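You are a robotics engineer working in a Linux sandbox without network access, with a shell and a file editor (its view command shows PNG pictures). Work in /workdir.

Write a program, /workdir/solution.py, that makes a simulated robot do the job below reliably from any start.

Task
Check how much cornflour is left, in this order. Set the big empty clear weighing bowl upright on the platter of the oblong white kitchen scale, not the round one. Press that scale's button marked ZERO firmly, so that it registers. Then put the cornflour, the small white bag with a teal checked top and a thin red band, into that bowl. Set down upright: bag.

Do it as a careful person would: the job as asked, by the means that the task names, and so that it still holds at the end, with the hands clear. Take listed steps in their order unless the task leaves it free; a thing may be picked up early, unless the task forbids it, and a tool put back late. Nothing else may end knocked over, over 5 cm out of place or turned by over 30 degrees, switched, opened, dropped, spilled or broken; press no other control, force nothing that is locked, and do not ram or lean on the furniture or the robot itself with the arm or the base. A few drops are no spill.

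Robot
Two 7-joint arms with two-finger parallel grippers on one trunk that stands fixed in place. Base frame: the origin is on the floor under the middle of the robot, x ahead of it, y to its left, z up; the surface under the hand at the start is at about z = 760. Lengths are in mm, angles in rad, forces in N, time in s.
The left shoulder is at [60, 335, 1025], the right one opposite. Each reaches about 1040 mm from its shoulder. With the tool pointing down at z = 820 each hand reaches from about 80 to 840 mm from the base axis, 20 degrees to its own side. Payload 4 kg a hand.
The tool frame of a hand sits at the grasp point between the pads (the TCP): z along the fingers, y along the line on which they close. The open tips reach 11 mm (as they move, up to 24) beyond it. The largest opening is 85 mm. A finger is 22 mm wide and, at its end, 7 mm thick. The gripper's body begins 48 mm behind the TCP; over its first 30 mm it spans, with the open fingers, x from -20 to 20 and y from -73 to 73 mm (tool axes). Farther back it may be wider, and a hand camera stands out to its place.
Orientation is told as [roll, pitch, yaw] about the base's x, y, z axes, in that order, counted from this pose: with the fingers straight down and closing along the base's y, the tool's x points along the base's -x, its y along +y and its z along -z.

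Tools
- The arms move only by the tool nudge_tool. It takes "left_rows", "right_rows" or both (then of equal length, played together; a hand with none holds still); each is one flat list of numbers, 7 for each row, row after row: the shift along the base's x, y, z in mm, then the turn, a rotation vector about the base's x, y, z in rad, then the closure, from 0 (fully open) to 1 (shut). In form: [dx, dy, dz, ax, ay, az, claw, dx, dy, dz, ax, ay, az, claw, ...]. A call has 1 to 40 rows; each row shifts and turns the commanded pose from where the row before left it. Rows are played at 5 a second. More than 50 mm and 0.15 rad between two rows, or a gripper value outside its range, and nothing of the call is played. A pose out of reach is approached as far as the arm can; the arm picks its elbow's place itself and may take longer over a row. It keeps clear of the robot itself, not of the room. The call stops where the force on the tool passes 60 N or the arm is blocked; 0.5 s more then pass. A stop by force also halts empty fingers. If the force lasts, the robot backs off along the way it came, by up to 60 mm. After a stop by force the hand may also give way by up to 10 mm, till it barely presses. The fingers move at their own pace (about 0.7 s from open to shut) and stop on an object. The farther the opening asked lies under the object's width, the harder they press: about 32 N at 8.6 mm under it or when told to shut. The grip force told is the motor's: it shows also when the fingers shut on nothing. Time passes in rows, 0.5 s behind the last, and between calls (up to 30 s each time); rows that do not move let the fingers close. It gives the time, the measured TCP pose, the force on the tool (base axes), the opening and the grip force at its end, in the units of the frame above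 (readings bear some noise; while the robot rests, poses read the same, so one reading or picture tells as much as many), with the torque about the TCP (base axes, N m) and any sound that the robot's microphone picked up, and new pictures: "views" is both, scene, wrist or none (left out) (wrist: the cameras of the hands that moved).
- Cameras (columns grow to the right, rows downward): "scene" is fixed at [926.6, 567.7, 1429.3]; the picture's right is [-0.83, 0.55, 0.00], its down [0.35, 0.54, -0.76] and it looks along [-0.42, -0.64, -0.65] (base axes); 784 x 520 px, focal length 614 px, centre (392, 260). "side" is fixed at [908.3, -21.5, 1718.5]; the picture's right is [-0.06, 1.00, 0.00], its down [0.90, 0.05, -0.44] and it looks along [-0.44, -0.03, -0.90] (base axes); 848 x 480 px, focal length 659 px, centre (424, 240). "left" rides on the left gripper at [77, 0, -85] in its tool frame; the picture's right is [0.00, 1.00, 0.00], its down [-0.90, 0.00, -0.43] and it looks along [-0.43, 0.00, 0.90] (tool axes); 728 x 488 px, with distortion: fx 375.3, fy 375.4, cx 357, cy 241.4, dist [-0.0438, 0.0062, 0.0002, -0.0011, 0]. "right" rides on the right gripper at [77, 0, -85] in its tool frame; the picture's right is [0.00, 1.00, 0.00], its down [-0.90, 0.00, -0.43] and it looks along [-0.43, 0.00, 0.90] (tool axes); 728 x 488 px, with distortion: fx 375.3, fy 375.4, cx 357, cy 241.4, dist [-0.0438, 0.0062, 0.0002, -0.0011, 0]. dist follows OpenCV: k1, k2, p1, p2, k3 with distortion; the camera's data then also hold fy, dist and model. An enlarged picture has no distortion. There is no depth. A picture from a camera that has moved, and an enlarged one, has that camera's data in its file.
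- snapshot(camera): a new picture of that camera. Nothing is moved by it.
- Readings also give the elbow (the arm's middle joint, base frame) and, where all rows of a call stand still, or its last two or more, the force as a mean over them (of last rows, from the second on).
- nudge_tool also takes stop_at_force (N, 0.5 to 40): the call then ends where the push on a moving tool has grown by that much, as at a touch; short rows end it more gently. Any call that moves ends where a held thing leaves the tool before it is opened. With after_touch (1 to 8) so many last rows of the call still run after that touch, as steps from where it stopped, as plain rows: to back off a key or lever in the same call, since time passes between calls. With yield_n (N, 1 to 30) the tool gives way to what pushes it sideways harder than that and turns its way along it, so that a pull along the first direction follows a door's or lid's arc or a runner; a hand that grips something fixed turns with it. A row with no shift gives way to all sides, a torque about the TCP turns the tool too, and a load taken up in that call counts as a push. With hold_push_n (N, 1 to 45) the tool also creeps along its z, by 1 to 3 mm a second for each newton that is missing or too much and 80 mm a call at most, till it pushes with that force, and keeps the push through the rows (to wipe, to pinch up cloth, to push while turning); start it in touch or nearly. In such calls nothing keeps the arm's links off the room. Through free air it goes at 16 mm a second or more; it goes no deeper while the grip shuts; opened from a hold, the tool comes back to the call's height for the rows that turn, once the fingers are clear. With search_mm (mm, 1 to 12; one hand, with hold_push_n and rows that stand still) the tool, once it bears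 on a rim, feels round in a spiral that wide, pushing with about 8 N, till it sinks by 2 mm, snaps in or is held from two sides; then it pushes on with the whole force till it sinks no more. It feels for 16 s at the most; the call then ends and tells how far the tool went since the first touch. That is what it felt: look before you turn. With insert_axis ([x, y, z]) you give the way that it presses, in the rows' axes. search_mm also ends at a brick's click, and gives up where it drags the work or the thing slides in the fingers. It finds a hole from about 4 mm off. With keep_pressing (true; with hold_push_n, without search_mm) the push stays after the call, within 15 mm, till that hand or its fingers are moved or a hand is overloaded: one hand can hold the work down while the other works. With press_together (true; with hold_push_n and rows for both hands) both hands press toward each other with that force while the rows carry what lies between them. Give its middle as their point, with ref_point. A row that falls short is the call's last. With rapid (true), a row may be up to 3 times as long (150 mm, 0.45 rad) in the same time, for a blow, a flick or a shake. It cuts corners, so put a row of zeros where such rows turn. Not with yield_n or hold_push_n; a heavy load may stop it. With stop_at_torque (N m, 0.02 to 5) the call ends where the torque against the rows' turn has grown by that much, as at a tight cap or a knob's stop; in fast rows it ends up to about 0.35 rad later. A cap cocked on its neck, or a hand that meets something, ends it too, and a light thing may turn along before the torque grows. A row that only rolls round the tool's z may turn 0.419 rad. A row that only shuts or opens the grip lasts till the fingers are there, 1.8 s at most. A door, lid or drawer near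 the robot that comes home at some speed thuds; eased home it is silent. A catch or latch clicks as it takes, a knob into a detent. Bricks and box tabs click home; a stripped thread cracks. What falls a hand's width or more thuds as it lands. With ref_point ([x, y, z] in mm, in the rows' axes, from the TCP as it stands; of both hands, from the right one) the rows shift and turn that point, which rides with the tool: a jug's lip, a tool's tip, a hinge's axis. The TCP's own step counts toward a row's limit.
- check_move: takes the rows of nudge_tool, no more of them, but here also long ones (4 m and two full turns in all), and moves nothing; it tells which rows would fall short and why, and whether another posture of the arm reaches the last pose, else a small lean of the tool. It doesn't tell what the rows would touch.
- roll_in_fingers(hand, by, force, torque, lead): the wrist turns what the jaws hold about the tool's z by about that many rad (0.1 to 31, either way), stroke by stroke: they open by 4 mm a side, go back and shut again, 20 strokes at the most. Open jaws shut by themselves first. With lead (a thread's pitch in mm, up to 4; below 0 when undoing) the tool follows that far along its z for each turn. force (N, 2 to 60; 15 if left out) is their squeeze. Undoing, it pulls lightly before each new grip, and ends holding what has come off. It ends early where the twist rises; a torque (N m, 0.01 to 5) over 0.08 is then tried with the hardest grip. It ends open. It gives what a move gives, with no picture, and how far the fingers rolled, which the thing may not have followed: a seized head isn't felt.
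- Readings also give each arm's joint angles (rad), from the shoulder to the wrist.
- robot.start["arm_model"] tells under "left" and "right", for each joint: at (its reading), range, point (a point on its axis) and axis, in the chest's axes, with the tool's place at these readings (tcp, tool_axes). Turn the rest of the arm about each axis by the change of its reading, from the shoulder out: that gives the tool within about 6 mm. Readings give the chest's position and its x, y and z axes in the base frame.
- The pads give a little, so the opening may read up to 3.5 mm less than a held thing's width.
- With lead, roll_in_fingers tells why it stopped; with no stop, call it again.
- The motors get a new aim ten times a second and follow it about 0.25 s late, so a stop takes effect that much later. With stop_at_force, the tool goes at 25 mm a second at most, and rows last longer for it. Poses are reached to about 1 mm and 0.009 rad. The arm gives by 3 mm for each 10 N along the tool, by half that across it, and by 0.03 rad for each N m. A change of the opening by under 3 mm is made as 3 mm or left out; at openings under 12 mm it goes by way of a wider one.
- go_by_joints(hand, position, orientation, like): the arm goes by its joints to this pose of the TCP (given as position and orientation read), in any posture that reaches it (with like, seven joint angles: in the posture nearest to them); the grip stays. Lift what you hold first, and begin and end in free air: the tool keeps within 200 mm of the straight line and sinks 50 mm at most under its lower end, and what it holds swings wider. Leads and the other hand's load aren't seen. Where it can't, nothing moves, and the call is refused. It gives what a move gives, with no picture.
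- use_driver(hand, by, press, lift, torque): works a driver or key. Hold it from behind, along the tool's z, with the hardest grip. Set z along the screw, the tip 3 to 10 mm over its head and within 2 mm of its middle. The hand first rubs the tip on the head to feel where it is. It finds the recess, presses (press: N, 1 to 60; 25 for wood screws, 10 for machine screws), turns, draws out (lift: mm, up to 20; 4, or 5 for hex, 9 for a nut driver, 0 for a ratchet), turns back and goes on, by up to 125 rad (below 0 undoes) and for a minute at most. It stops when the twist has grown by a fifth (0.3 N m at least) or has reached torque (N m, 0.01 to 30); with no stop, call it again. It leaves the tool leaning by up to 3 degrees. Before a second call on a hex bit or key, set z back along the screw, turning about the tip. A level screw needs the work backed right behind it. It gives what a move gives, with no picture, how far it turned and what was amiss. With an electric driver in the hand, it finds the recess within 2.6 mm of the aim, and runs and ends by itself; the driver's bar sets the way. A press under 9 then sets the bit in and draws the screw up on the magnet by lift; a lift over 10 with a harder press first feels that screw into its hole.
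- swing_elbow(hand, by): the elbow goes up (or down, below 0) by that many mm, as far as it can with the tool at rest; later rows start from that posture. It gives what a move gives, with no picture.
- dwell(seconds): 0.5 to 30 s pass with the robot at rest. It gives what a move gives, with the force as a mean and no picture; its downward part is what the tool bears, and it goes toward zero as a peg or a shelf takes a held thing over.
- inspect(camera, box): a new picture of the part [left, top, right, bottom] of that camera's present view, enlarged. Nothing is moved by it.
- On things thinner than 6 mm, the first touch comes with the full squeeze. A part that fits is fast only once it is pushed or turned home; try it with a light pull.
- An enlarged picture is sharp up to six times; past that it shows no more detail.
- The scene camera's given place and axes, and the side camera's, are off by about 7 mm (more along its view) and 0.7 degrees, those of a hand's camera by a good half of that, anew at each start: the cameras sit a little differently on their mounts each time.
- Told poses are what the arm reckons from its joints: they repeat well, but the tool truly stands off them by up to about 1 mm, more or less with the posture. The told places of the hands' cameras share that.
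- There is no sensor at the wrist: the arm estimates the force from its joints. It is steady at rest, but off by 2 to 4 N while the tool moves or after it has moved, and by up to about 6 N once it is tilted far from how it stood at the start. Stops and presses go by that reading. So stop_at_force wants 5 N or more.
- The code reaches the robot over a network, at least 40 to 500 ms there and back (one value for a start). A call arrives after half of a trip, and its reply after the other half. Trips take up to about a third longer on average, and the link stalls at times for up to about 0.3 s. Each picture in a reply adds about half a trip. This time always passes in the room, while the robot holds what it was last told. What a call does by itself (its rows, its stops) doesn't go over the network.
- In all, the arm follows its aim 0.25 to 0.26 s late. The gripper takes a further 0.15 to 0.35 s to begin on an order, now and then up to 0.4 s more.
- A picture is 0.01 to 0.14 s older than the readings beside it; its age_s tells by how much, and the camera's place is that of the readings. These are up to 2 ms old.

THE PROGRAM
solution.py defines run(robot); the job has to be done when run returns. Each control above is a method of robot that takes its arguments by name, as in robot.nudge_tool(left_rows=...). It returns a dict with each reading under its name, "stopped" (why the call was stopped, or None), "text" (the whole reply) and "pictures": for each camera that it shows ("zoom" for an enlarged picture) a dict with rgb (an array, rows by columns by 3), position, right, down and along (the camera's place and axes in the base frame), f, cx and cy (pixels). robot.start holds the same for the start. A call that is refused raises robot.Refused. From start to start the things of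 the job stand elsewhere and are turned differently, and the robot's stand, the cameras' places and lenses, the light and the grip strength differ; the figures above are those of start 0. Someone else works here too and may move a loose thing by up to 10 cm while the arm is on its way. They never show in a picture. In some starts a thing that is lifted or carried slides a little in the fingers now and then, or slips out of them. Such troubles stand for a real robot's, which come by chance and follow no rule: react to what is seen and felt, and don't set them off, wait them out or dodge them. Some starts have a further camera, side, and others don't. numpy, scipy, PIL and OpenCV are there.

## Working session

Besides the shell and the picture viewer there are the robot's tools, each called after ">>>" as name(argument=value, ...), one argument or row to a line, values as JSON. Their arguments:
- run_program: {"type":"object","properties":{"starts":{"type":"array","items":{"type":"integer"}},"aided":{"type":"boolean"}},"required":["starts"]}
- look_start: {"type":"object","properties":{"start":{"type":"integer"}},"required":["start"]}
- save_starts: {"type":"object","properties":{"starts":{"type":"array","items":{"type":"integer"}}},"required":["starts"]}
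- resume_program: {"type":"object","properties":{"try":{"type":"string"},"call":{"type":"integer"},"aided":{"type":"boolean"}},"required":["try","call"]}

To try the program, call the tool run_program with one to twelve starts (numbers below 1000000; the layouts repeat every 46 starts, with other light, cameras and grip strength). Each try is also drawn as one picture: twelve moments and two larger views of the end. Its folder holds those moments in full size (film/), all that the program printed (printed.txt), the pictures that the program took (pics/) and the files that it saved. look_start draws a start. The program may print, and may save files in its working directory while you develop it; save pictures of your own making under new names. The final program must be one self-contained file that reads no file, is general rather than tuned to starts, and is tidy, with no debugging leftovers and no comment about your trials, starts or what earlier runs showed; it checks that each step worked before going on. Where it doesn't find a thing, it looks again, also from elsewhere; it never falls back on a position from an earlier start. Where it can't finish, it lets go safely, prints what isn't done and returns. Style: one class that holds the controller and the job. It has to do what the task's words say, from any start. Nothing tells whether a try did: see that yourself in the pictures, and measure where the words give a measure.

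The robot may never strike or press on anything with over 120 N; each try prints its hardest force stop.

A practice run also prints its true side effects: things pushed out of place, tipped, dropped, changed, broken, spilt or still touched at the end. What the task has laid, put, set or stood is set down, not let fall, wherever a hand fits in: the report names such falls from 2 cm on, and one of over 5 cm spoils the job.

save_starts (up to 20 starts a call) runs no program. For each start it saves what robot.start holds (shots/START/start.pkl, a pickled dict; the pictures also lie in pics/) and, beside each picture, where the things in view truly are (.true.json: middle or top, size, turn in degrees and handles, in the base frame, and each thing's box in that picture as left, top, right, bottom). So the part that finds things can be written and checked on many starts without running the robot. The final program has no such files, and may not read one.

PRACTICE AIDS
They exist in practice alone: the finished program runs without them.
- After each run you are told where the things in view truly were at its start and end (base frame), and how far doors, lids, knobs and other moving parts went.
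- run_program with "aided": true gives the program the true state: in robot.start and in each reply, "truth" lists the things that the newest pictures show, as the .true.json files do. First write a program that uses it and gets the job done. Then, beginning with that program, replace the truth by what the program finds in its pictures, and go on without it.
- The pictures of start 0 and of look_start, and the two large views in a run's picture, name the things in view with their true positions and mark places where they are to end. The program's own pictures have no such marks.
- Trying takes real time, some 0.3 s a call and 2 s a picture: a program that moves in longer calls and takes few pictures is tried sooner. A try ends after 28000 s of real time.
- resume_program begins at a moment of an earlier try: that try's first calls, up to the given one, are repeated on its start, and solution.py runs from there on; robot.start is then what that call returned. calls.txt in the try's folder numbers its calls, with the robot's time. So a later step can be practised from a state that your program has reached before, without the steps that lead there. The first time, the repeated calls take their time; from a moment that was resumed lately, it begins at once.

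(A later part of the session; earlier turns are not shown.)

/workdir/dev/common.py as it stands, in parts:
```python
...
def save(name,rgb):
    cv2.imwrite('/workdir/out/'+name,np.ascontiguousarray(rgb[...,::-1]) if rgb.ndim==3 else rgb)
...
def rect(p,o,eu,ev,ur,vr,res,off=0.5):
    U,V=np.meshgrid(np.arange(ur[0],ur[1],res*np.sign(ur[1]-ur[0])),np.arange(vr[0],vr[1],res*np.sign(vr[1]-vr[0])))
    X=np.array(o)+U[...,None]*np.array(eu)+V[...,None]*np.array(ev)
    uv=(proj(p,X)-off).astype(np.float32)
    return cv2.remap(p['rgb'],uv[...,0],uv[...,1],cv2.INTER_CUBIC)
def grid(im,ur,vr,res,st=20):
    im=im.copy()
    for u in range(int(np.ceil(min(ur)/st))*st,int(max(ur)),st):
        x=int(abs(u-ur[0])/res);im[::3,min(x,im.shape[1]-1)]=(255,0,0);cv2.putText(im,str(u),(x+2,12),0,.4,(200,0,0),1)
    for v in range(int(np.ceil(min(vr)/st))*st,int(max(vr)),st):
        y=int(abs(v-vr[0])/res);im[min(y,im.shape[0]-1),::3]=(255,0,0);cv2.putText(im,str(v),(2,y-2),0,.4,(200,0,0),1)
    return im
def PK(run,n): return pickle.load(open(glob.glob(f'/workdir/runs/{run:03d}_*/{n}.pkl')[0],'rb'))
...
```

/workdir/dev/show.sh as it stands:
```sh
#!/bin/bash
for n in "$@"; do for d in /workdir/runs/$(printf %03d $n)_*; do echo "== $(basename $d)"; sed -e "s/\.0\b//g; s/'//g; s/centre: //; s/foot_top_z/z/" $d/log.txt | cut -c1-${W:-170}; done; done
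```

>>> run_program(
  starts=[30,34,19,16,24,6,1,2,3,4],
  aided=true,
)

```text
start 30: the program ran to its end; ended at 113 s after 51 calls; force stops 0; side effects: none; picture: runs/010_start30/film.png
truly, at the start (base frame, mm): weighing bowl middle [703.0, 283.0, 793.0], turned -134.0 degrees; scale platter top [700.0, -250.0, 800.0], turned -135.0 degrees; scale zero button middle [675.0, -149.0, 787.0], slid to -0.0 (shut 0.0, open 2.0); cornflour bag middle [905.0, 419.0, 822.0], turned -84.0 degrees; scale bowl top [703.0, 283.0, 764.0], turned -134.0 degrees; kitchen scale middle [707.0, -218.0, 780.0], turned 171.0 degrees; scale power button middle [761.0, -163.0, 787.0], slid to -0.0 (shut 0.0, open 2.0)
truly, at the end (base frame, mm): weighing bowl middle [704.0, -261.0, 833.0], turned -164.0 degrees; scale platter top [700.0, -250.0, 800.0], turned -135.0 degrees; scale zero button middle [675.0, -149.0, 787.0], slid to -0.0 (shut 0.0, open 2.0); cornflour bag middle [714.0, -254.0, 866.0]; scale bowl top [704.0, -261.0, 804.0], turned -164.0 degrees
truly, parts that move: scale zero button slides from 0 (shut) to 2 (open) mm: -0 at the start, -0 to 1.5 on the way, -0 at the end; scale power button slides from 0 (shut) to 2 (open) mm: -0 at the start, -0 to -0 on the way, -0 at the end; round scale tare button slides from 0 (shut) to 2 (open) mm: -0 at the start, -0 to -0 on the way, -0 at the end; round scale power button slides from 0 (shut) to 2 (open) mm: -0 at the start, -0 to -0 on the way, -0 at the end

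start 34: the program ran to its end; ended at 99 s after 49 calls; force stops 0; side effects: none; picture: runs/010_start34/film.png
truly, at the start (base frame, mm): weighing bowl middle [552.0, -30.0, 793.0], turned 55.0 degrees; scale platter top [665.0, -356.0, 800.0], turned -135.0 degrees; scale zero button middle [639.0, -255.0, 787.0], slid to -0.0 (shut 0.0, open 2.0); cornflour bag middle [929.0, 408.0, 822.0], turned -93.0 degrees; scale bowl top [552.0, -30.0, 764.0], turned 55.0 degrees; kitchen scale middle [672.0, -324.0, 780.0], turned 171.0 degrees; scale power button middle [726.0, -269.0, 787.0], slid to -0.0 (shut 0.0, open 2.0)
truly, at the end (base frame, mm): weighing bowl middle [666.0, -356.0, 833.0], turned 14.0 degrees; scale platter top [665.0, -356.0, 800.0], turned -135.0 degrees; scale zero button middle [639.0, -255.0, 787.0], slid to -0.0 (shut 0.0, open 2.0); cornflour bag middle [667.0, -370.0, 866.0]; scale bowl top [666.0, -356.0, 804.0], turned 14.0 degrees
truly, parts that move: scale zero button slides from 0 (shut) to 2 (open) mm: -0 at the start, -0 to 1.5 on the way, -0 at the end; scale power button slides from 0 (shut) to 2 (open) mm: -0 at the start, -0 to -0 on the way, -0 at the end; round scale tare button slides from 0 (shut) to 2 (open) mm: -0 at the start, -0 to -0 on the way, -0 at the end; round scale power button slides from 0 (shut) to 2 (open) mm: -0 at the start, -0 to -0 on the way, -0 at the end

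start 19: the program ran to its end; ended at 91 s after 49 calls; force stops 0; side effects: none; picture: runs/010_start19/film.png
truly, at the start (base frame, mm): weighing bowl middle [523.0, 33.0, 793.0], turned 79.0 degrees; scale platter top [700.0, -321.0, 800.0], turned -135.0 degrees; scale zero button middle [675.0, -220.0, 787.0], slid to -0.0 (shut 0.0, open 2.0); cornflour bag middle [906.0, 274.0, 822.0], turned -107.0 degrees; scale bowl top [523.0, 33.0, 764.0], turned 79.0 degrees; kitchen scale middle [707.0, -288.0, 780.0], turned 171.0 degrees; scale power button middle [761.0, -233.0, 787.0], slid to -0.0 (shut 0.0, open 2.0); round scale tare button middle [756.0, -410.0, 782.0], slid to -0.0 (shut 0.0, open 2.0); round scale power button middle [782.0, -410.0, 782.0], slid to -0.0 (shut 0.0, open 2.0); spatula middle [821.0, -146.0, 766.0], turned -48.0 degrees; flour bowl middle [770.0, -498.0, 816.0], turned -130.0 degrees; round scale middle [770.0, -476.0, 774.0], turned -179.0 degrees
truly, at the end (base frame, mm): weighing bowl middle [700.0, -326.0, 833.0], turned 14.0 degrees; scale platter top [700.0, -321.0, 800.0], turned -135.0 degrees; scale zero button middle [675.0, -220.0, 787.0], slid to -0.0 (shut 0.0, open 2.0); cornflour bag middle [694.0, -350.0, 866.0]; scale bowl top [700.0, -326.0, 804.0], turned 14.0 degrees
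truly, parts that move: scale zero button slides from 0 (shut) to 2 (open) mm: -0 at the start, -0 to 1.5 on the way, -0 at the end; scale power button slides from 0 (shut) to 2 (open) mm: -0 at the start, -0 to -0 on the way, -0 at the end; round scale tare button slides from 0 (shut) to 2 (open) mm: -0 at the start, -0 to -0 on the way, -0 at the end; round scale power button slides from 0 (shut) to 2 (open) mm: -0 at the start, -0 to -0 on the way, -0 at the end

start 16: the program ran to its end; ended at 102 s after 57 calls; force stops 0; side effects: none; picture: runs/010_start16/film.png
truly, at the start (base frame, mm): weighing bowl middle [423.0, -92.0, 793.0], turned -179.0 degrees; scale platter top [772.0, -332.0, 800.0], turned -90.0 degrees; scale zero button middle [682.0, -278.0, 787.0], slid to -0.0 (shut 0.0, open 2.0); cornflour bag middle [383.0, 320.0, 822.0], turned -10.0 degrees; scale bowl top [423.0, -92.0, 764.0], turned -179.0 degrees; dough ball middle [682.0, 144.0, 773.0]; dough ball middle [664.0, 198.0, 773.0]; dough ball middle [724.0, 147.0, 774.0]; dough ball middle [711.0, 195.0, 774.0]; dough piece middle [751.0, 29.0, 770.0]; dough piece middle [755.0, -30.0, 772.0]; dough ball middle [711.0, 245.0, 772.0]; dough ball middle [770.0, 151.0, 773.0]; dough ball middle [754.0, 198.0, 772.0]; work tray middle [758.0, -31.0, 774.0], turned -86.0 degrees; dough piece middle [766.0, -47.0, 773.0]
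truly, at the end (base frame, mm): weighing bowl middle [772.0, -332.0, 833.0], turned -120.0 degrees; scale platter top [772.0, -332.0, 800.0], turned -90.0 degrees; scale zero button middle [682.0, -278.0, 787.0], slid to -0.0 (shut 0.0, open 2.0); cornflour bag middle [768.0, -335.0, 866.0]; scale bowl top [772.0, -332.0, 804.0], turned -120.0 degrees
truly, parts that move: scale zero button slides from 0 (shut) to 2 (open) mm: -0 at the start, -0 to 1.5 on the way, -0 at the end; scale power button slides from 0 (shut) to 2 (open) mm: -0 at the start, -0 to -0 on the way, -0 at the end; round scale tare button slides from 0 (shut) to 2 (open) mm: -0 at the start, -0 to -0 on the way, -0 at the end; round scale power button slides from 0 (shut) to 2 (open) mm: -0 at the start, -0 to -0 on the way, -0 at the end

start 24: the program ran to its end; ended at 92 s after 48 calls; force stops 0; side effects: none; picture: runs/010_start24/film.png
truly, at the start (base frame, mm): weighing bowl middle [254.0, 526.0, 793.0], turned 95.0 degrees; scale platter top [672.0, 218.0, 800.0], turned -90.0 degrees; scale zero button middle [582.0, 271.0, 787.0], slid to -0.0 (shut 0.0, open 2.0); cornflour bag middle [422.0, 556.0, 822.0], turned -70.0 degrees; scale bowl top [254.0, 526.0, 764.0], turned 95.0 degrees; dough piece middle [655.0, 520.0, 772.0]; dough piece middle [651.0, 579.0, 770.0]; dough piece middle [667.0, 503.0, 773.0]; work tray middle [658.0, 519.0, 774.0], turned -86.0 degrees; dough ball middle [582.0, 694.0, 773.0]; spatula middle [634.0, 428.0, 766.0], turned -3.0 degrees; dough piece middle [687.0, 474.0, 771.0]; dough piece middle [697.0, 500.0, 772.0]; dough ball middle [624.0, 697.0, 774.0]; dough ball middle [564.0, 747.0, 773.0]; dough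 lump middle [736.0, 593.0, 780.0]
truly, at the end (base frame, mm): weighing bowl middle [671.0, 215.0, 833.0], turned 59.0 degrees; scale platter top [672.0, 218.0, 800.0], turned -90.0 degrees; scale zero button middle [583.0, 271.0, 787.0], slid to -0.0 (shut 0.0, open 2.0); cornflour bag middle [678.0, 220.0, 867.0]; scale bowl top [671.0, 215.0, 804.0], turned 59.0 degrees; dough ball middle [582.0, 694.0, 773.0]; dough ball middle [564.0, 747.0, 773.0]; dough ball middle [624.0, 697.0, 774.0]; dough ball middle [612.0, 744.0, 774.0]; dough piece middle [651.0, 579.0, 770.0]; dough piece middle [655.0, 520.0, 772.0]; work tray middle [658.0, 519.0, 774.0], turned -86.0 degrees; dough ball middle [611.0, 795.0, 772.0]; dough piece middle [667.0, 503.0, 773.0]
truly, parts that move: scale zero button slides from 0 (shut) to 2 (open) mm: -0 at the start, -0 to 1.5 on the way, -0 at the end; scale power button slides from 0 (shut) to 2 (open) mm: -0 at the start, -0 to -0 on the way, -0 at the end; round scale tare button slides from 0 (shut) to 2 (open) mm: -0 at the start, -0 to -0 on the way, -0 at the end; round scale power button slides from 0 (shut) to 2 (open) mm: -0 at the start, -0 to -0 on the way, -0 at the end

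start 6: the program ran to its end; ended at 94 s after 49 calls; force stops 0; side effects: none; picture: runs/010_start6/film.png
truly, at the start (base frame, mm): weighing bowl middle [565.0, 158.0, 793.0], turned 133.0 degrees; scale platter top [665.0, -286.0, 800.0], turned -135.0 degrees; scale zero button middle [639.0, -184.0, 787.0], slid to -0.0 (shut 0.0, open 2.0); cornflour bag middle [709.0, 260.0, 822.0], turned 123.0 degrees; scale bowl top [565.0, 158.0, 764.0], turned 133.0 degrees; kitchen scale middle [672.0, -253.0, 780.0], turned 171.0 degrees; scale power button middle [726.0, -198.0, 787.0], slid to -0.0 (shut 0.0, open 2.0)
truly, at the end (base frame, mm): weighing bowl middle [665.0, -287.0, 833.0], turned 14.0 degrees; scale platter top [665.0, -286.0, 800.0], turned -135.0 degrees; scale zero button middle [639.0, -184.0, 787.0], slid to -0.0 (shut 0.0, open 2.0); cornflour bag middle [664.0, -293.0, 866.0]; scale bowl top [665.0, -287.0, 804.0], turned 14.0 degrees
truly, parts that move: scale zero button slides from 0 (shut) to 2 (open) mm: -0 at the start, -0 to 1.5 on the way, -0 at the end; scale power button slides from 0 (shut) to 2 (open) mm: -0 at the start, -0 to -0 on the way, -0 at the end; round scale tare button slides from 0 (shut) to 2 (open) mm: -0 at the start, -0 to -0 on the way, -0 at the end; round scale power button slides from 0 (shut) to 2 (open) mm: -0 at the start, -0 to -0 on the way, -0 at the end

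start 1: the program ran to its end; ended at 100 s after 51 calls; force stops 0; side effects: none; picture: runs/010_start1/film.png
truly, at the start (base frame, mm): weighing bowl middle [523.0, 116.0, 793.0], turned -49.0 degrees; scale platter top [700.0, -250.0, 800.0], turned -135.0 degrees; scale zero button middle [675.0, -149.0, 787.0], slid to -0.0 (shut 0.0, open 2.0); cornflour bag middle [892.0, 373.0, 822.0], turned -118.0 degrees; scale bowl top [523.0, 116.0, 764.0], turned -49.0 degrees; kitchen scale middle [707.0, -218.0, 780.0], turned 171.0 degrees; scale power button middle [761.0, -163.0, 787.0], slid to -0.0 (shut 0.0, open 2.0)
truly, at the end (base frame, mm): weighing bowl middle [702.0, -250.0, 833.0], turned 16.0 degrees; scale platter top [700.0, -250.0, 800.0], turned -135.0 degrees; scale zero button middle [675.0, -149.0, 787.0], slid to -0.0 (shut 0.0, open 2.0); cornflour bag middle [699.0, -256.0, 866.0]; scale bowl top [702.0, -250.0, 804.0], turned 16.0 degrees
truly, parts that move: scale zero button slides from 0 (shut) to 2 (open) mm: -0 at the start, -0 to 1.5 on the way, -0 at the end; scale power button slides from 0 (shut) to 2 (open) mm: -0 at the start, -0 to -0 on the way, -0 at the end; round scale tare button slides from 0 (shut) to 2 (open) mm: -0 at the start, -0 to -0 on the way, -0 at the end; round scale power button slides from 0 (shut) to 2 (open) mm: -0 at the start, -0 to -0 on the way, -0 at the end

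start 2: the program ran to its end; ended at 90 s after 51 calls; force stops 0; side effects: none; picture: runs/010_start2/film.png
truly, at the start (base frame, mm): weighing bowl middle [582.0, 100.0, 793.0], turned 157.0 degrees; scale platter top [665.0, -286.0, 800.0], turned -135.0 degrees; scale zero button middle [639.0, -184.0, 787.0], slid to -0.0 (shut 0.0, open 2.0); cornflour bag middle [723.0, 380.0, 822.0], turned 138.0 degrees; scale bowl top [582.0, 100.0, 764.0], turned 157.0 degrees; kitchen scale middle [672.0, -253.0, 780.0], turned 171.0 degrees; scale power button middle [726.0, -198.0, 787.0], slid to -0.0 (shut 0.0, open 2.0)
truly, at the end (base frame, mm): weighing bowl middle [668.0, -291.0, 833.0], turned -163.0 degrees; scale platter top [665.0, -286.0, 800.0], turned -135.0 degrees; scale zero button middle [639.0, -184.0, 787.0], slid to -0.0 (shut 0.0, open 2.0); cornflour bag middle [667.0, -298.0, 866.0]; scale bowl top [668.0, -291.0, 804.0], turned -163.0 degrees
truly, parts that move: scale zero button slides from 0 (shut) to 2 (open) mm: -0 at the start, -0 to 1.5 on the way, -0 at the end; scale power button slides from 0 (shut) to 2 (open) mm: -0 at the start, -0 to -0 on the way, -0 at the end; round scale tare button slides from 0 (shut) to 2 (open) mm: -0 at the start, -0 to -0 on the way, -0 at the end; round scale power button slides from 0 (shut) to 2 (open) mm: -0 at the start, -0 to -0 on the way, -0 at the end

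start 3: the program ran to its end; ended at 83 s after 49 calls; force stops 0; side effects: none; picture: runs/010_start3/film.png
truly, at the start (base frame, mm): weighing bowl middle [511.0, 18.0, 793.0], turned 85.0 degrees; scale platter top [700.0, -321.0, 800.0], turned -135.0 degrees; scale zero button middle [675.0, -220.0, 787.0], slid to -0.0 (shut 0.0, open 2.0); cornflour bag middle [876.0, 286.0, 822.0], turned 115.0 degrees; scale bowl top [511.0, 18.0, 764.0], turned 85.0 degrees
truly, at the end (base frame, mm): weighing bowl middle [699.0, -321.0, 833.0], turned 15.0 degrees; scale platter top [700.0, -321.0, 800.0], turned -135.0 degrees; scale zero button middle [675.0, -220.0, 787.0], slid to -0.0 (shut 0.0, open 2.0); cornflour bag middle [698.0, -327.0, 866.0]; scale bowl top [699.0, -321.0, 804.0], turned 15.0 degrees
truly, parts that move: scale zero button slides from 0 (shut) to 2 (open) mm: -0 at the start, -0 to 1.5 on the way, -0 at the end; scale power button slides from 0 (shut) to 2 (open) mm: -0 at the start, -0 to -0 on the way, -0 at the end; round scale tare button slides from 0 (shut) to 2 (open) mm: -0 at the start, -0 to -0 on the way, -0 at the end; round scale power button slides from 0 (shut) to 2 (open) mm: -0 at the start, -0 to -0 on the way, -0 at the end

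start 4: the program ran to its end; ended at 81 s after 49 calls; force stops 0; side effects: none; picture: runs/010_start4/film.png
truly, at the start (base frame, mm): weighing bowl middle [599.0, 84.0, 793.0], turned 91.0 degrees; scale platter top [665.0, -356.0, 800.0], turned -135.0 degrees; scale zero button middle [639.0, -255.0, 787.0], slid to -0.0 (shut 0.0, open 2.0); cornflour bag middle [851.0, 321.0, 822.0], turned -40.0 degrees; scale bowl top [599.0, 84.0, 764.0], turned 91.0 degrees; kitchen scale middle [672.0, -324.0, 780.0], turned 171.0 degrees; scale power button middle [726.0, -269.0, 787.0], slid to -0.0 (shut 0.0, open 2.0); spatula middle [786.0, -181.0, 766.0], turned -48.0 degrees; round scale tare button middle [720.0, -445.0, 782.0], slid to -0.0 (shut 0.0, open 2.0); round scale power button middle [746.0, -445.0, 782.0], slid to -0.0 (shut 0.0, open 2.0); dough piece middle [857.0, -185.0, 771.0]; dough piece middle [863.0, -150.0, 773.0]
truly, at the end (base frame, mm): weighing bowl middle [671.0, -372.0, 833.0], turned 13.0 degrees; scale platter top [665.0, -356.0, 800.0], turned -135.0 degrees; scale zero button middle [639.0, -255.0, 787.0], slid to -0.0 (shut 0.0, open 2.0); cornflour bag middle [677.0, -369.0, 866.0]; scale bowl top [671.0, -372.0, 804.0], turned 13.0 degrees
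truly, parts that move: scale zero button slides from 0 (shut) to 2 (open) mm: -0 at the start, -0 to 1.5 on the way, -0 at the end; scale power button slides from 0 (shut) to 2 (open) mm: -0 at the start, -0 to -0 on the way, -0 at the end; round scale tare button slides from 0 (shut) to 2 (open) mm: -0 at the start, -0 to -0 on the way, -0 at the end; round scale power button slides from 0 (shut) to 2 (open) mm: -0 at the start, -0 to -0 on the way, -0 at the end
```

```bash
cd /workdir/dev; W=130 ./show.sh 10 | grep -v "STOP stopped in row .* the force on\|SHORT \[.* 0\. *\]" 
```

```text
== 010_start1
17 plan left 1.2 (1, 1, 15, 63, 832)
27 width 3.3 36.5
28 lifted {[525, 116, 866], yaw: -47, tilt: 1, z: [831, 900]} 3.3 [586. 171. 883.]
32 over {[701, -249, 865], yaw: 16, tilt: 1, z: [831, 900]} 3.3 [-1.  0. 31.]
41 set {[702, -250, 833], yaw: 16, tilt: 0, z: [800, 865]} [ 700. -250.  800.]
56 HEARD click
56 press [-0.9, 0.6, 8.9]
59 SHORT [-0.35  0.88 -7.07 -0.   -0.   -0.  ] [0.714, 1.087, 0.412, 0.543, 0.141, 1.677, -1.803]
64 plan left 4.8 (1, -10, 48, -76)
74 width 14.1 14.6
76 lifted {[900, 373, 946], top_z: 1006} 13.7 [889. 362. 964.]
83 over {[704, -256, 945], top_z: 1004} 13.3 [ 1.  1. 81.]
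88 SHORT [-0.18 -0.37  4.88 -0.    0.    0.01] [1.058, 1.075, 0.497, 1.03, -0.08, 0.328, -0.496]
93 set {[699, -256, 866], top_z: 927} [ 700. -250.  800.]
== 010_start16
13 plan right 0.5 (3, 1, 0, 59, 832)
19 MOVED at near [423.         -92.         760.          -3.12413936] [ 432.         -150.          760.           -3.10668607]
21 plan right 0.5 (3, 1, 0, 58, 832)
30 width 3.4 25.8
32 lifted {[432, -150, 863], yaw: -178, tilt: 0, z: [831, 896]} 3.4 [429. -66. 882.]
36 over {[772, -332, 864], yaw: -121, tilt: 0, z: [831, 898]} 3.4 [ 1. -1. 31.]
46 set {[772, -332, 833], yaw: -120, tilt: 0, z: [800, 865]} [ 772. -332.  800.]
58 HEARD click
58 SHORT [ 0.42  0.27  6.42 -0.    0.    0.01] [0.51, 0.815, 0.394, 1.66, 0.295, 0.344, -1.084]
58 press [-2.4, -1.4, 12]
60 SHORT [-0.37 -1.62 -6.17  0.01  0.   -0.  ] [0.618, 0.518, 0.384, 1.702, 0.335, 0.621, -1.08]
60   no 12 right hand would fall short: row 3, 4, 5 (row 3: the arm would meet the other arm; short by 39 mm and 0.035 rad; anothe
60   no 12 right hand would fall short: row 3 (row 3: the arm would meet the other arm; short by 34 mm and 0.035 rad; another post
60   no 12 right hand would fall short: row 3, 4, 5 (row 3: the arm would meet the other arm; short by 67 mm and 0.052 rad; anothe
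60 plan right 3.2 (0, 10, 25, 48)
70 MOVED at grasp [ 3.83000000e+02  3.20000000e+02  7.60000000e+02 -1.74532925e-01] [378.         323.         761.           2.70
74 width 35.3 22.5
77 lifted {[379, 325, 945], top_z: 1014} 25.8 [378. 322. 964.]
85 over {[767, -334, 950], top_z: 1020} 35.7 [ 0.  0. 80.]
96 set {[768, -335, 866], top_z: 931} [ 772. -332.  800.]
== 010_start19
12 plan right 0.7 (1, 1, 0, -65, 832)
24 width 3.5 18.8
25 lifted {[523, 33, 863], yaw: 79, tilt: 0, z: [829, 897]} 3.5 [441.  49. 882.]
30 over {[699, -325, 855], yaw: 15, tilt: 0, z: [822, 889]} 3.5 [-1.  0. 31.]
37 set {[700, -326, 833], yaw: 14, tilt: 0, z: [800, 865]} [ 700. -321.  800.]
48 HEARD click
48 press [-5.9, -2, 10.1]
50 SHORT [-0.45  0.48 -7.27  0.   -0.   -0.  ] [0.651, 0.944, 0.335, 0.853, 0.246, 1.475, -1.789]
54 plan left 15.2 (1, -38, 48, -83)
66 width 16 13.8
68 lifted {[921, 271, 943], top_z: 1004} 15.4 [905. 259. 963.]
74 over {[699, -341, 945], top_z: 1006} 14.4 [ 0.  1. 80.]
84 set {[694, -350, 866], top_z: 928} [ 700. -321.  800.]
== 010_start2
16 plan left 1 (3, 1, 15, 37, 832)
26 width 3.1 23.6
27 lifted {[582, 98, 861], yaw: 159, tilt: 1, z: [826, 896]} 3.1 [614. 177. 882.]
32 over {[667, -290, 855], yaw: -164, tilt: 1, z: [821, 890]} 3.1 [ 0.  0. 32.]
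38 set {[668, -291, 833], yaw: -163, tilt: 0, z: [800, 865]} [ 665. -286.  800.]
54 HEARD click
54 SHORT [-0.06  0.52  6.22  0.   -0.    0.01] [0.752, 1.045, 0.539, 1.155, 0.065, 1.119, -1.784]
54 press [-4, -1.5, 13.5]
55 SHORT [ 0.79 -0.56 -6.57  0.    0.   -0.  ] [0.815, 0.937, 0.555, 0.922, 0.073, 1.464, -1.772]
59 plan left 2.5 (1, 0, 48, 18)
69 width 14.7 12.5
71 lifted {[725, 375, 947], top_z: 1007} 14.7 [715. 387. 964.]
76 over {[671, -295, 947], top_z: 1008} 14.5 [ 0.  0. 81.]
85 set {[667, -298, 866], top_z: 927} [ 665. -286.  800.]
== 010_start24
13 plan left 2.1 (1, 1, -30, -35, 905)
26 width 3.1 32.6
28 lifted {[254, 525, 939], yaw: 94, tilt: 1, z: [904, 974]} 3.1 [171. 519. 956.]
34 over {[672, 217, 938], yaw: 58, tilt: 1, z: [903, 973]} 3.1 [ -0.  -0. 104.]
43 set {[672, 217, 833], yaw: 58, tilt: 0, z: [800, 865]} [672. 218. 800.]
55 HEARD click
55 press [-2.2, -1.7, 11.4]
57 SHORT [-0.67 -0.22 -6.57  0.   -0.   -0.  ] [-0.499, 0.298, -0.41, 2.077, -0.499, 0.415, 1.084]
57 plan left 0.3 (1, 0, 0, -50)
70 width 16.1 18.9
72 lifted {[422, 560, 946], top_z: 1008} 15.1 [422. 556. 954.]
77 over {[675, 221, 946], top_z: 1009} 14.4 [ 0.  1. 81.]
86 set {[678, 220, 867], top_z: 928} [672. 218. 800.]
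== 010_start3
12 plan right 0.8 (1, 1, 0, -71, 832)
22 width 3.6 25.5
23 lifted {[511, 16, 865], yaw: 85, tilt: 0, z: [832, 898]} 3.6 [429.  24. 883.]
28 over {[700, -321, 864], yaw: 15, tilt: 0, z: [831, 897]} 3.6 [-0.  0. 32.]
34 set {[699, -321, 833], yaw: 15, tilt: 0, z: [800, 865]} [ 700. -321.  800.]
44 HEARD click
44 press [-3.5, -2.8, 12.4]
46 SHORT [ 0.05  0.28 -6.57  0.    0.   -0.01] [0.661, 0.944, 0.374, 0.855, 0.209, 1.47, -1.772]
50 plan left 4.8 (1, 10, 48, 7)
61 width 14.4 13.3
63 lifted {[880, 280, 947], top_z: 1008} 14.4 [872. 295. 964.]
68 over {[704, -325, 948], top_z: 1008} 14.4 [ 1.  1. 81.]
77 set {[698, -327, 866], top_z: 927} [ 700. -321.  800.]
== 010_start30
17 plan left 0.8 (3, 1, 15, -32, 832)
28 width 3.2 24.6
29 lifted {[705, 283, 863], yaw: -132, tilt: 1, z: [829, 898]} 3.2 [643. 341. 883.]
35 over {[701, -251, 863], yaw: -164, tilt: 1, z: [829, 897]} 3.2 [ 0. -0. 33.]
44 set {[702, -251, 833], yaw: -164, tilt: 0, z: [800, 865]} [ 700. -250.  800.]
62 HEARD click
62 press [-4.8, 0.1, 9.6]
64 SHORT [-0.75 -0.62 -6.07  0.01 -0.01 -0.01] [0.782, 1.112, 0.723, 0.559, -0.122, 1.674, -1.702]
69 plan left 19.5 (0, 45, 48, 15)
83 width 14.8 16.7
86 lifted {[912, 417, 935], top_z: 998} 14.5 [905. 435. 960.]
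93 over {[712, -251, 938], top_z: 1003} 14 [ 0.  0. 80.]
105 set {[714, -254, 866], top_z: 929} [ 700. -250.  800.]
== 010_start34
13 plan right 0.5 (1, 1, 0, -41, 832)
25 width 3.5 25.1
26 lifted {[551, -29, 865], yaw: 55, tilt: 0, z: [831, 898]} 3.5 [484.  18. 882.]
30 over {[665, -355, 864], yaw: 15, tilt: 0, z: [831, 898]} 3.5 [-1.  1. 32.]
40 set {[666, -356, 833], yaw: 14, tilt: 0, z: [800, 865]} [ 665. -356.  800.]
52 HEARD click
52 press [-2.1, -1.7, 9.9]
54 SHORT [-0.85 -0.62 -5.87  0.   -0.   -0.  ] [0.778, 0.848, 0.6, 1.131, 0.08, 1.311, -1.684]
59 plan left 20.4 (1, -45, 48, -90)
71 width 14.3 15.8
73 lifted {[946, 407, 942], top_z: 1002} 13.2 [930. 393. 963.]
81 over {[664, -374, 945], top_z: 1005} 14 [-0. -1. 81.]
91 set {[667, -370, 866], top_z: 928} [ 665. -356.  800.]
== 010_start4
12 plan right 0.8 (1, 1, 0, -77, 832)
22 width 3.5 28.5
24 lifted {[601, 83, 860], yaw: 91, tilt: 0, z: [827, 894]} 3.5 [516.  82. 882.]
28 over {[665, -358, 861], yaw: 15, tilt: 1, z: [827, 895]} 3.5 [-1.  1. 32.]
35 set {[665, -359, 833], yaw: 15, tilt: 0, z: [800, 865]} [ 665. -356.  800.]
45 HEARD click
45 SHORT [ 0.25  0.03  6.02 -0.    0.   -0.  ] [0.691, 0.99, 0.579, 1.316, 0.058, 0.967, -1.691]
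45 press [-2.9, -0.4, 14.4]
46 SHORT [-0.75 -0.62 -5.67 -0.    0.   -0.  ] [0.785, 0.848, 0.607, 1.134, 0.08, 1.309, -1.688]
49 plan left 3.4 (0, 0, 48, -8)
58 width 17.9 20.9
61 lifted {[850, 324, 945], top_z: 1002} 15.4 [843. 328. 964.]
67 over {[664, -358, 945], top_z: 1003} 14.7 [-0. -0. 81.]
75 set {[677, -369, 866], top_z: 930} [ 665. -356.  800.]
== 010_start6
12 plan right 1.3 (1, 1, 0, -119, 905)
24 width 3.6 16.9
27 lifted {[565, 157, 936], yaw: 133, tilt: 0, z: [903, 970]} 3.6 [504. 101. 955.]
32 over {[666, -286, 938], yaw: 14, tilt: 0, z: [905, 972]} 3.6 [  0.   0. 105.]
42 set {[665, -287, 833], yaw: 14, tilt: 0, z: [800, 865]} [ 665. -286.  800.]
53 HEARD click
53 press [-0.8, -3.3, 11.5]
59 plan left 2.5 (1, 0, 48, 33)
70 width 14.4 14
72 lifted {[710, 255, 947], top_z: 1008} 14.9 [703. 269. 964.]
78 over {[668, -290, 947], top_z: 1008} 14.4 [-0.  0. 82.]
87 set {[664, -293, 866], top_z: 927} [ 665. -286.  800.]
```

```bash
cd /workdir/dev; cat > m1.py <<'E'
from common import *
# triangulate hand-picked points (c.png coordinates: cell offset 100 px) of the undeformed bag
names=['bag0z','bag1z','bag2z','bag3z','bag5z','bag6z'];P=[PK(5,n) for n in names]
def px(i,x,y): return np.array([x-(i%3)*528+100,y-(i//3)*485*1.0])
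print(P[0]['rgb'].shape)
pts={'tall':[(0,77,166),(1,616,72),(2,1166,58),(3,76,572),(4,733,503),(5,1384,506)],
'short':[(0,400,237),(1,923,162),(2,1441,132),(3,331,593),(4,895,709),(5,1326,786)],
'redtop':[(0,266,240),(1,791,186),(2,1320,164),(3,255,650),(4,797,676),(5,1319,697)],
'redteal':[(0,256,280),(1,781,258),(2,1309,233),(3,270,716),(4,764,744)],
'redbot':[(1,783,349),(2,1308,399),(3,270,880)],
'tealS':[(1,914,252),(2,1441,224),(3,356,680),(4,868,794)],
'tealT':[(1,640,196),(2,1184,180),(3,107,672),(4,705,615)],
'botS':[(1,903,375),(2,1443,422),(3,368,862),(4,845,945)],
'botTf':[(1,707,351),(2,1240,403),(3,212,912)],
}
a=np.radians(-117);R=np.array([[np.cos(a),np.sin(a),0],[-np.sin(a),np.cos(a),0],[0,0,1]])
for k,L in pts.items():
    A=np.zeros((3,3));b=np.zeros(3);rs=[]
    for i,x,y in L:
        p=P[i];u=px(i,x,y);d=p['along']+p['right']*(u[0]-p['cx'])/p['f']+p['down']*(u[1]-p['cy'])/p['f'];d/=np.linalg.norm(d);M=np.eye(3)-np.outer(d,d);A+=M;b+=M@p['position'];rs.append((M,p['position']))
    X=np.linalg.solve(A,b);print(k,np.round(R@(X-[712,244,760]),1),np.round([np.linalg.norm(M@(X-o)) for M,o in rs],1))
ims=[]
u,v=R[0],R[1]
ims.append(grid(rect(PK(5,'bag2z'),np.array([712,244,760])-v*10,u,[0,0,1],(-70,70),(140,-20),.3),(-70,70),(140,-20),.3))
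ims.append(grid(rect(PK(5,'bag0z'),[712,244,850],u,v,(-70,70),(80,-80),.3),(-70,70),(80,-80),.3))
p=PK(6,'low1z');ims.append(grid(rect(PK(6,'low1'),[712,244,760],v,[0,0,1],(-70,70),(140,-20),.3),(-70,70),(140,-20),.3))
save('a.png',np.hstack(ims))
E
python3 m1.py
```

```text
(485, 728, 3)
tall [-53.1  22.3 121.3] [0.9 1.2 1.  2.7 1.3 4.1]
short [ 41.7   3.7 100.8] [1.4 0.7 1.7 3.6 1.1 4.6]
redtop [ 0.8  1.9 89.3] [1.3 2.1 2.  2.8 1.9 5.2]
redteal [ -3.1 -11.   69.2] [1.7 0.6 2.1 4.1 6.1]
redbot [-4.4 -9.7  2.7] [1.4 0.7 2. ]
tealS [41.6 -7.3 71. ] [2.  2.  1.  1.6]
tealT [-50.2   5.9  86.8] [ 2.6  4.1 10.7  4.8]
botS [ 45.4 -16.1  -7. ] [2.3 2.7 1.7 0.7]
botTf [-32.5 -10.1   2.2] [2.7 3.1 2.9]
```

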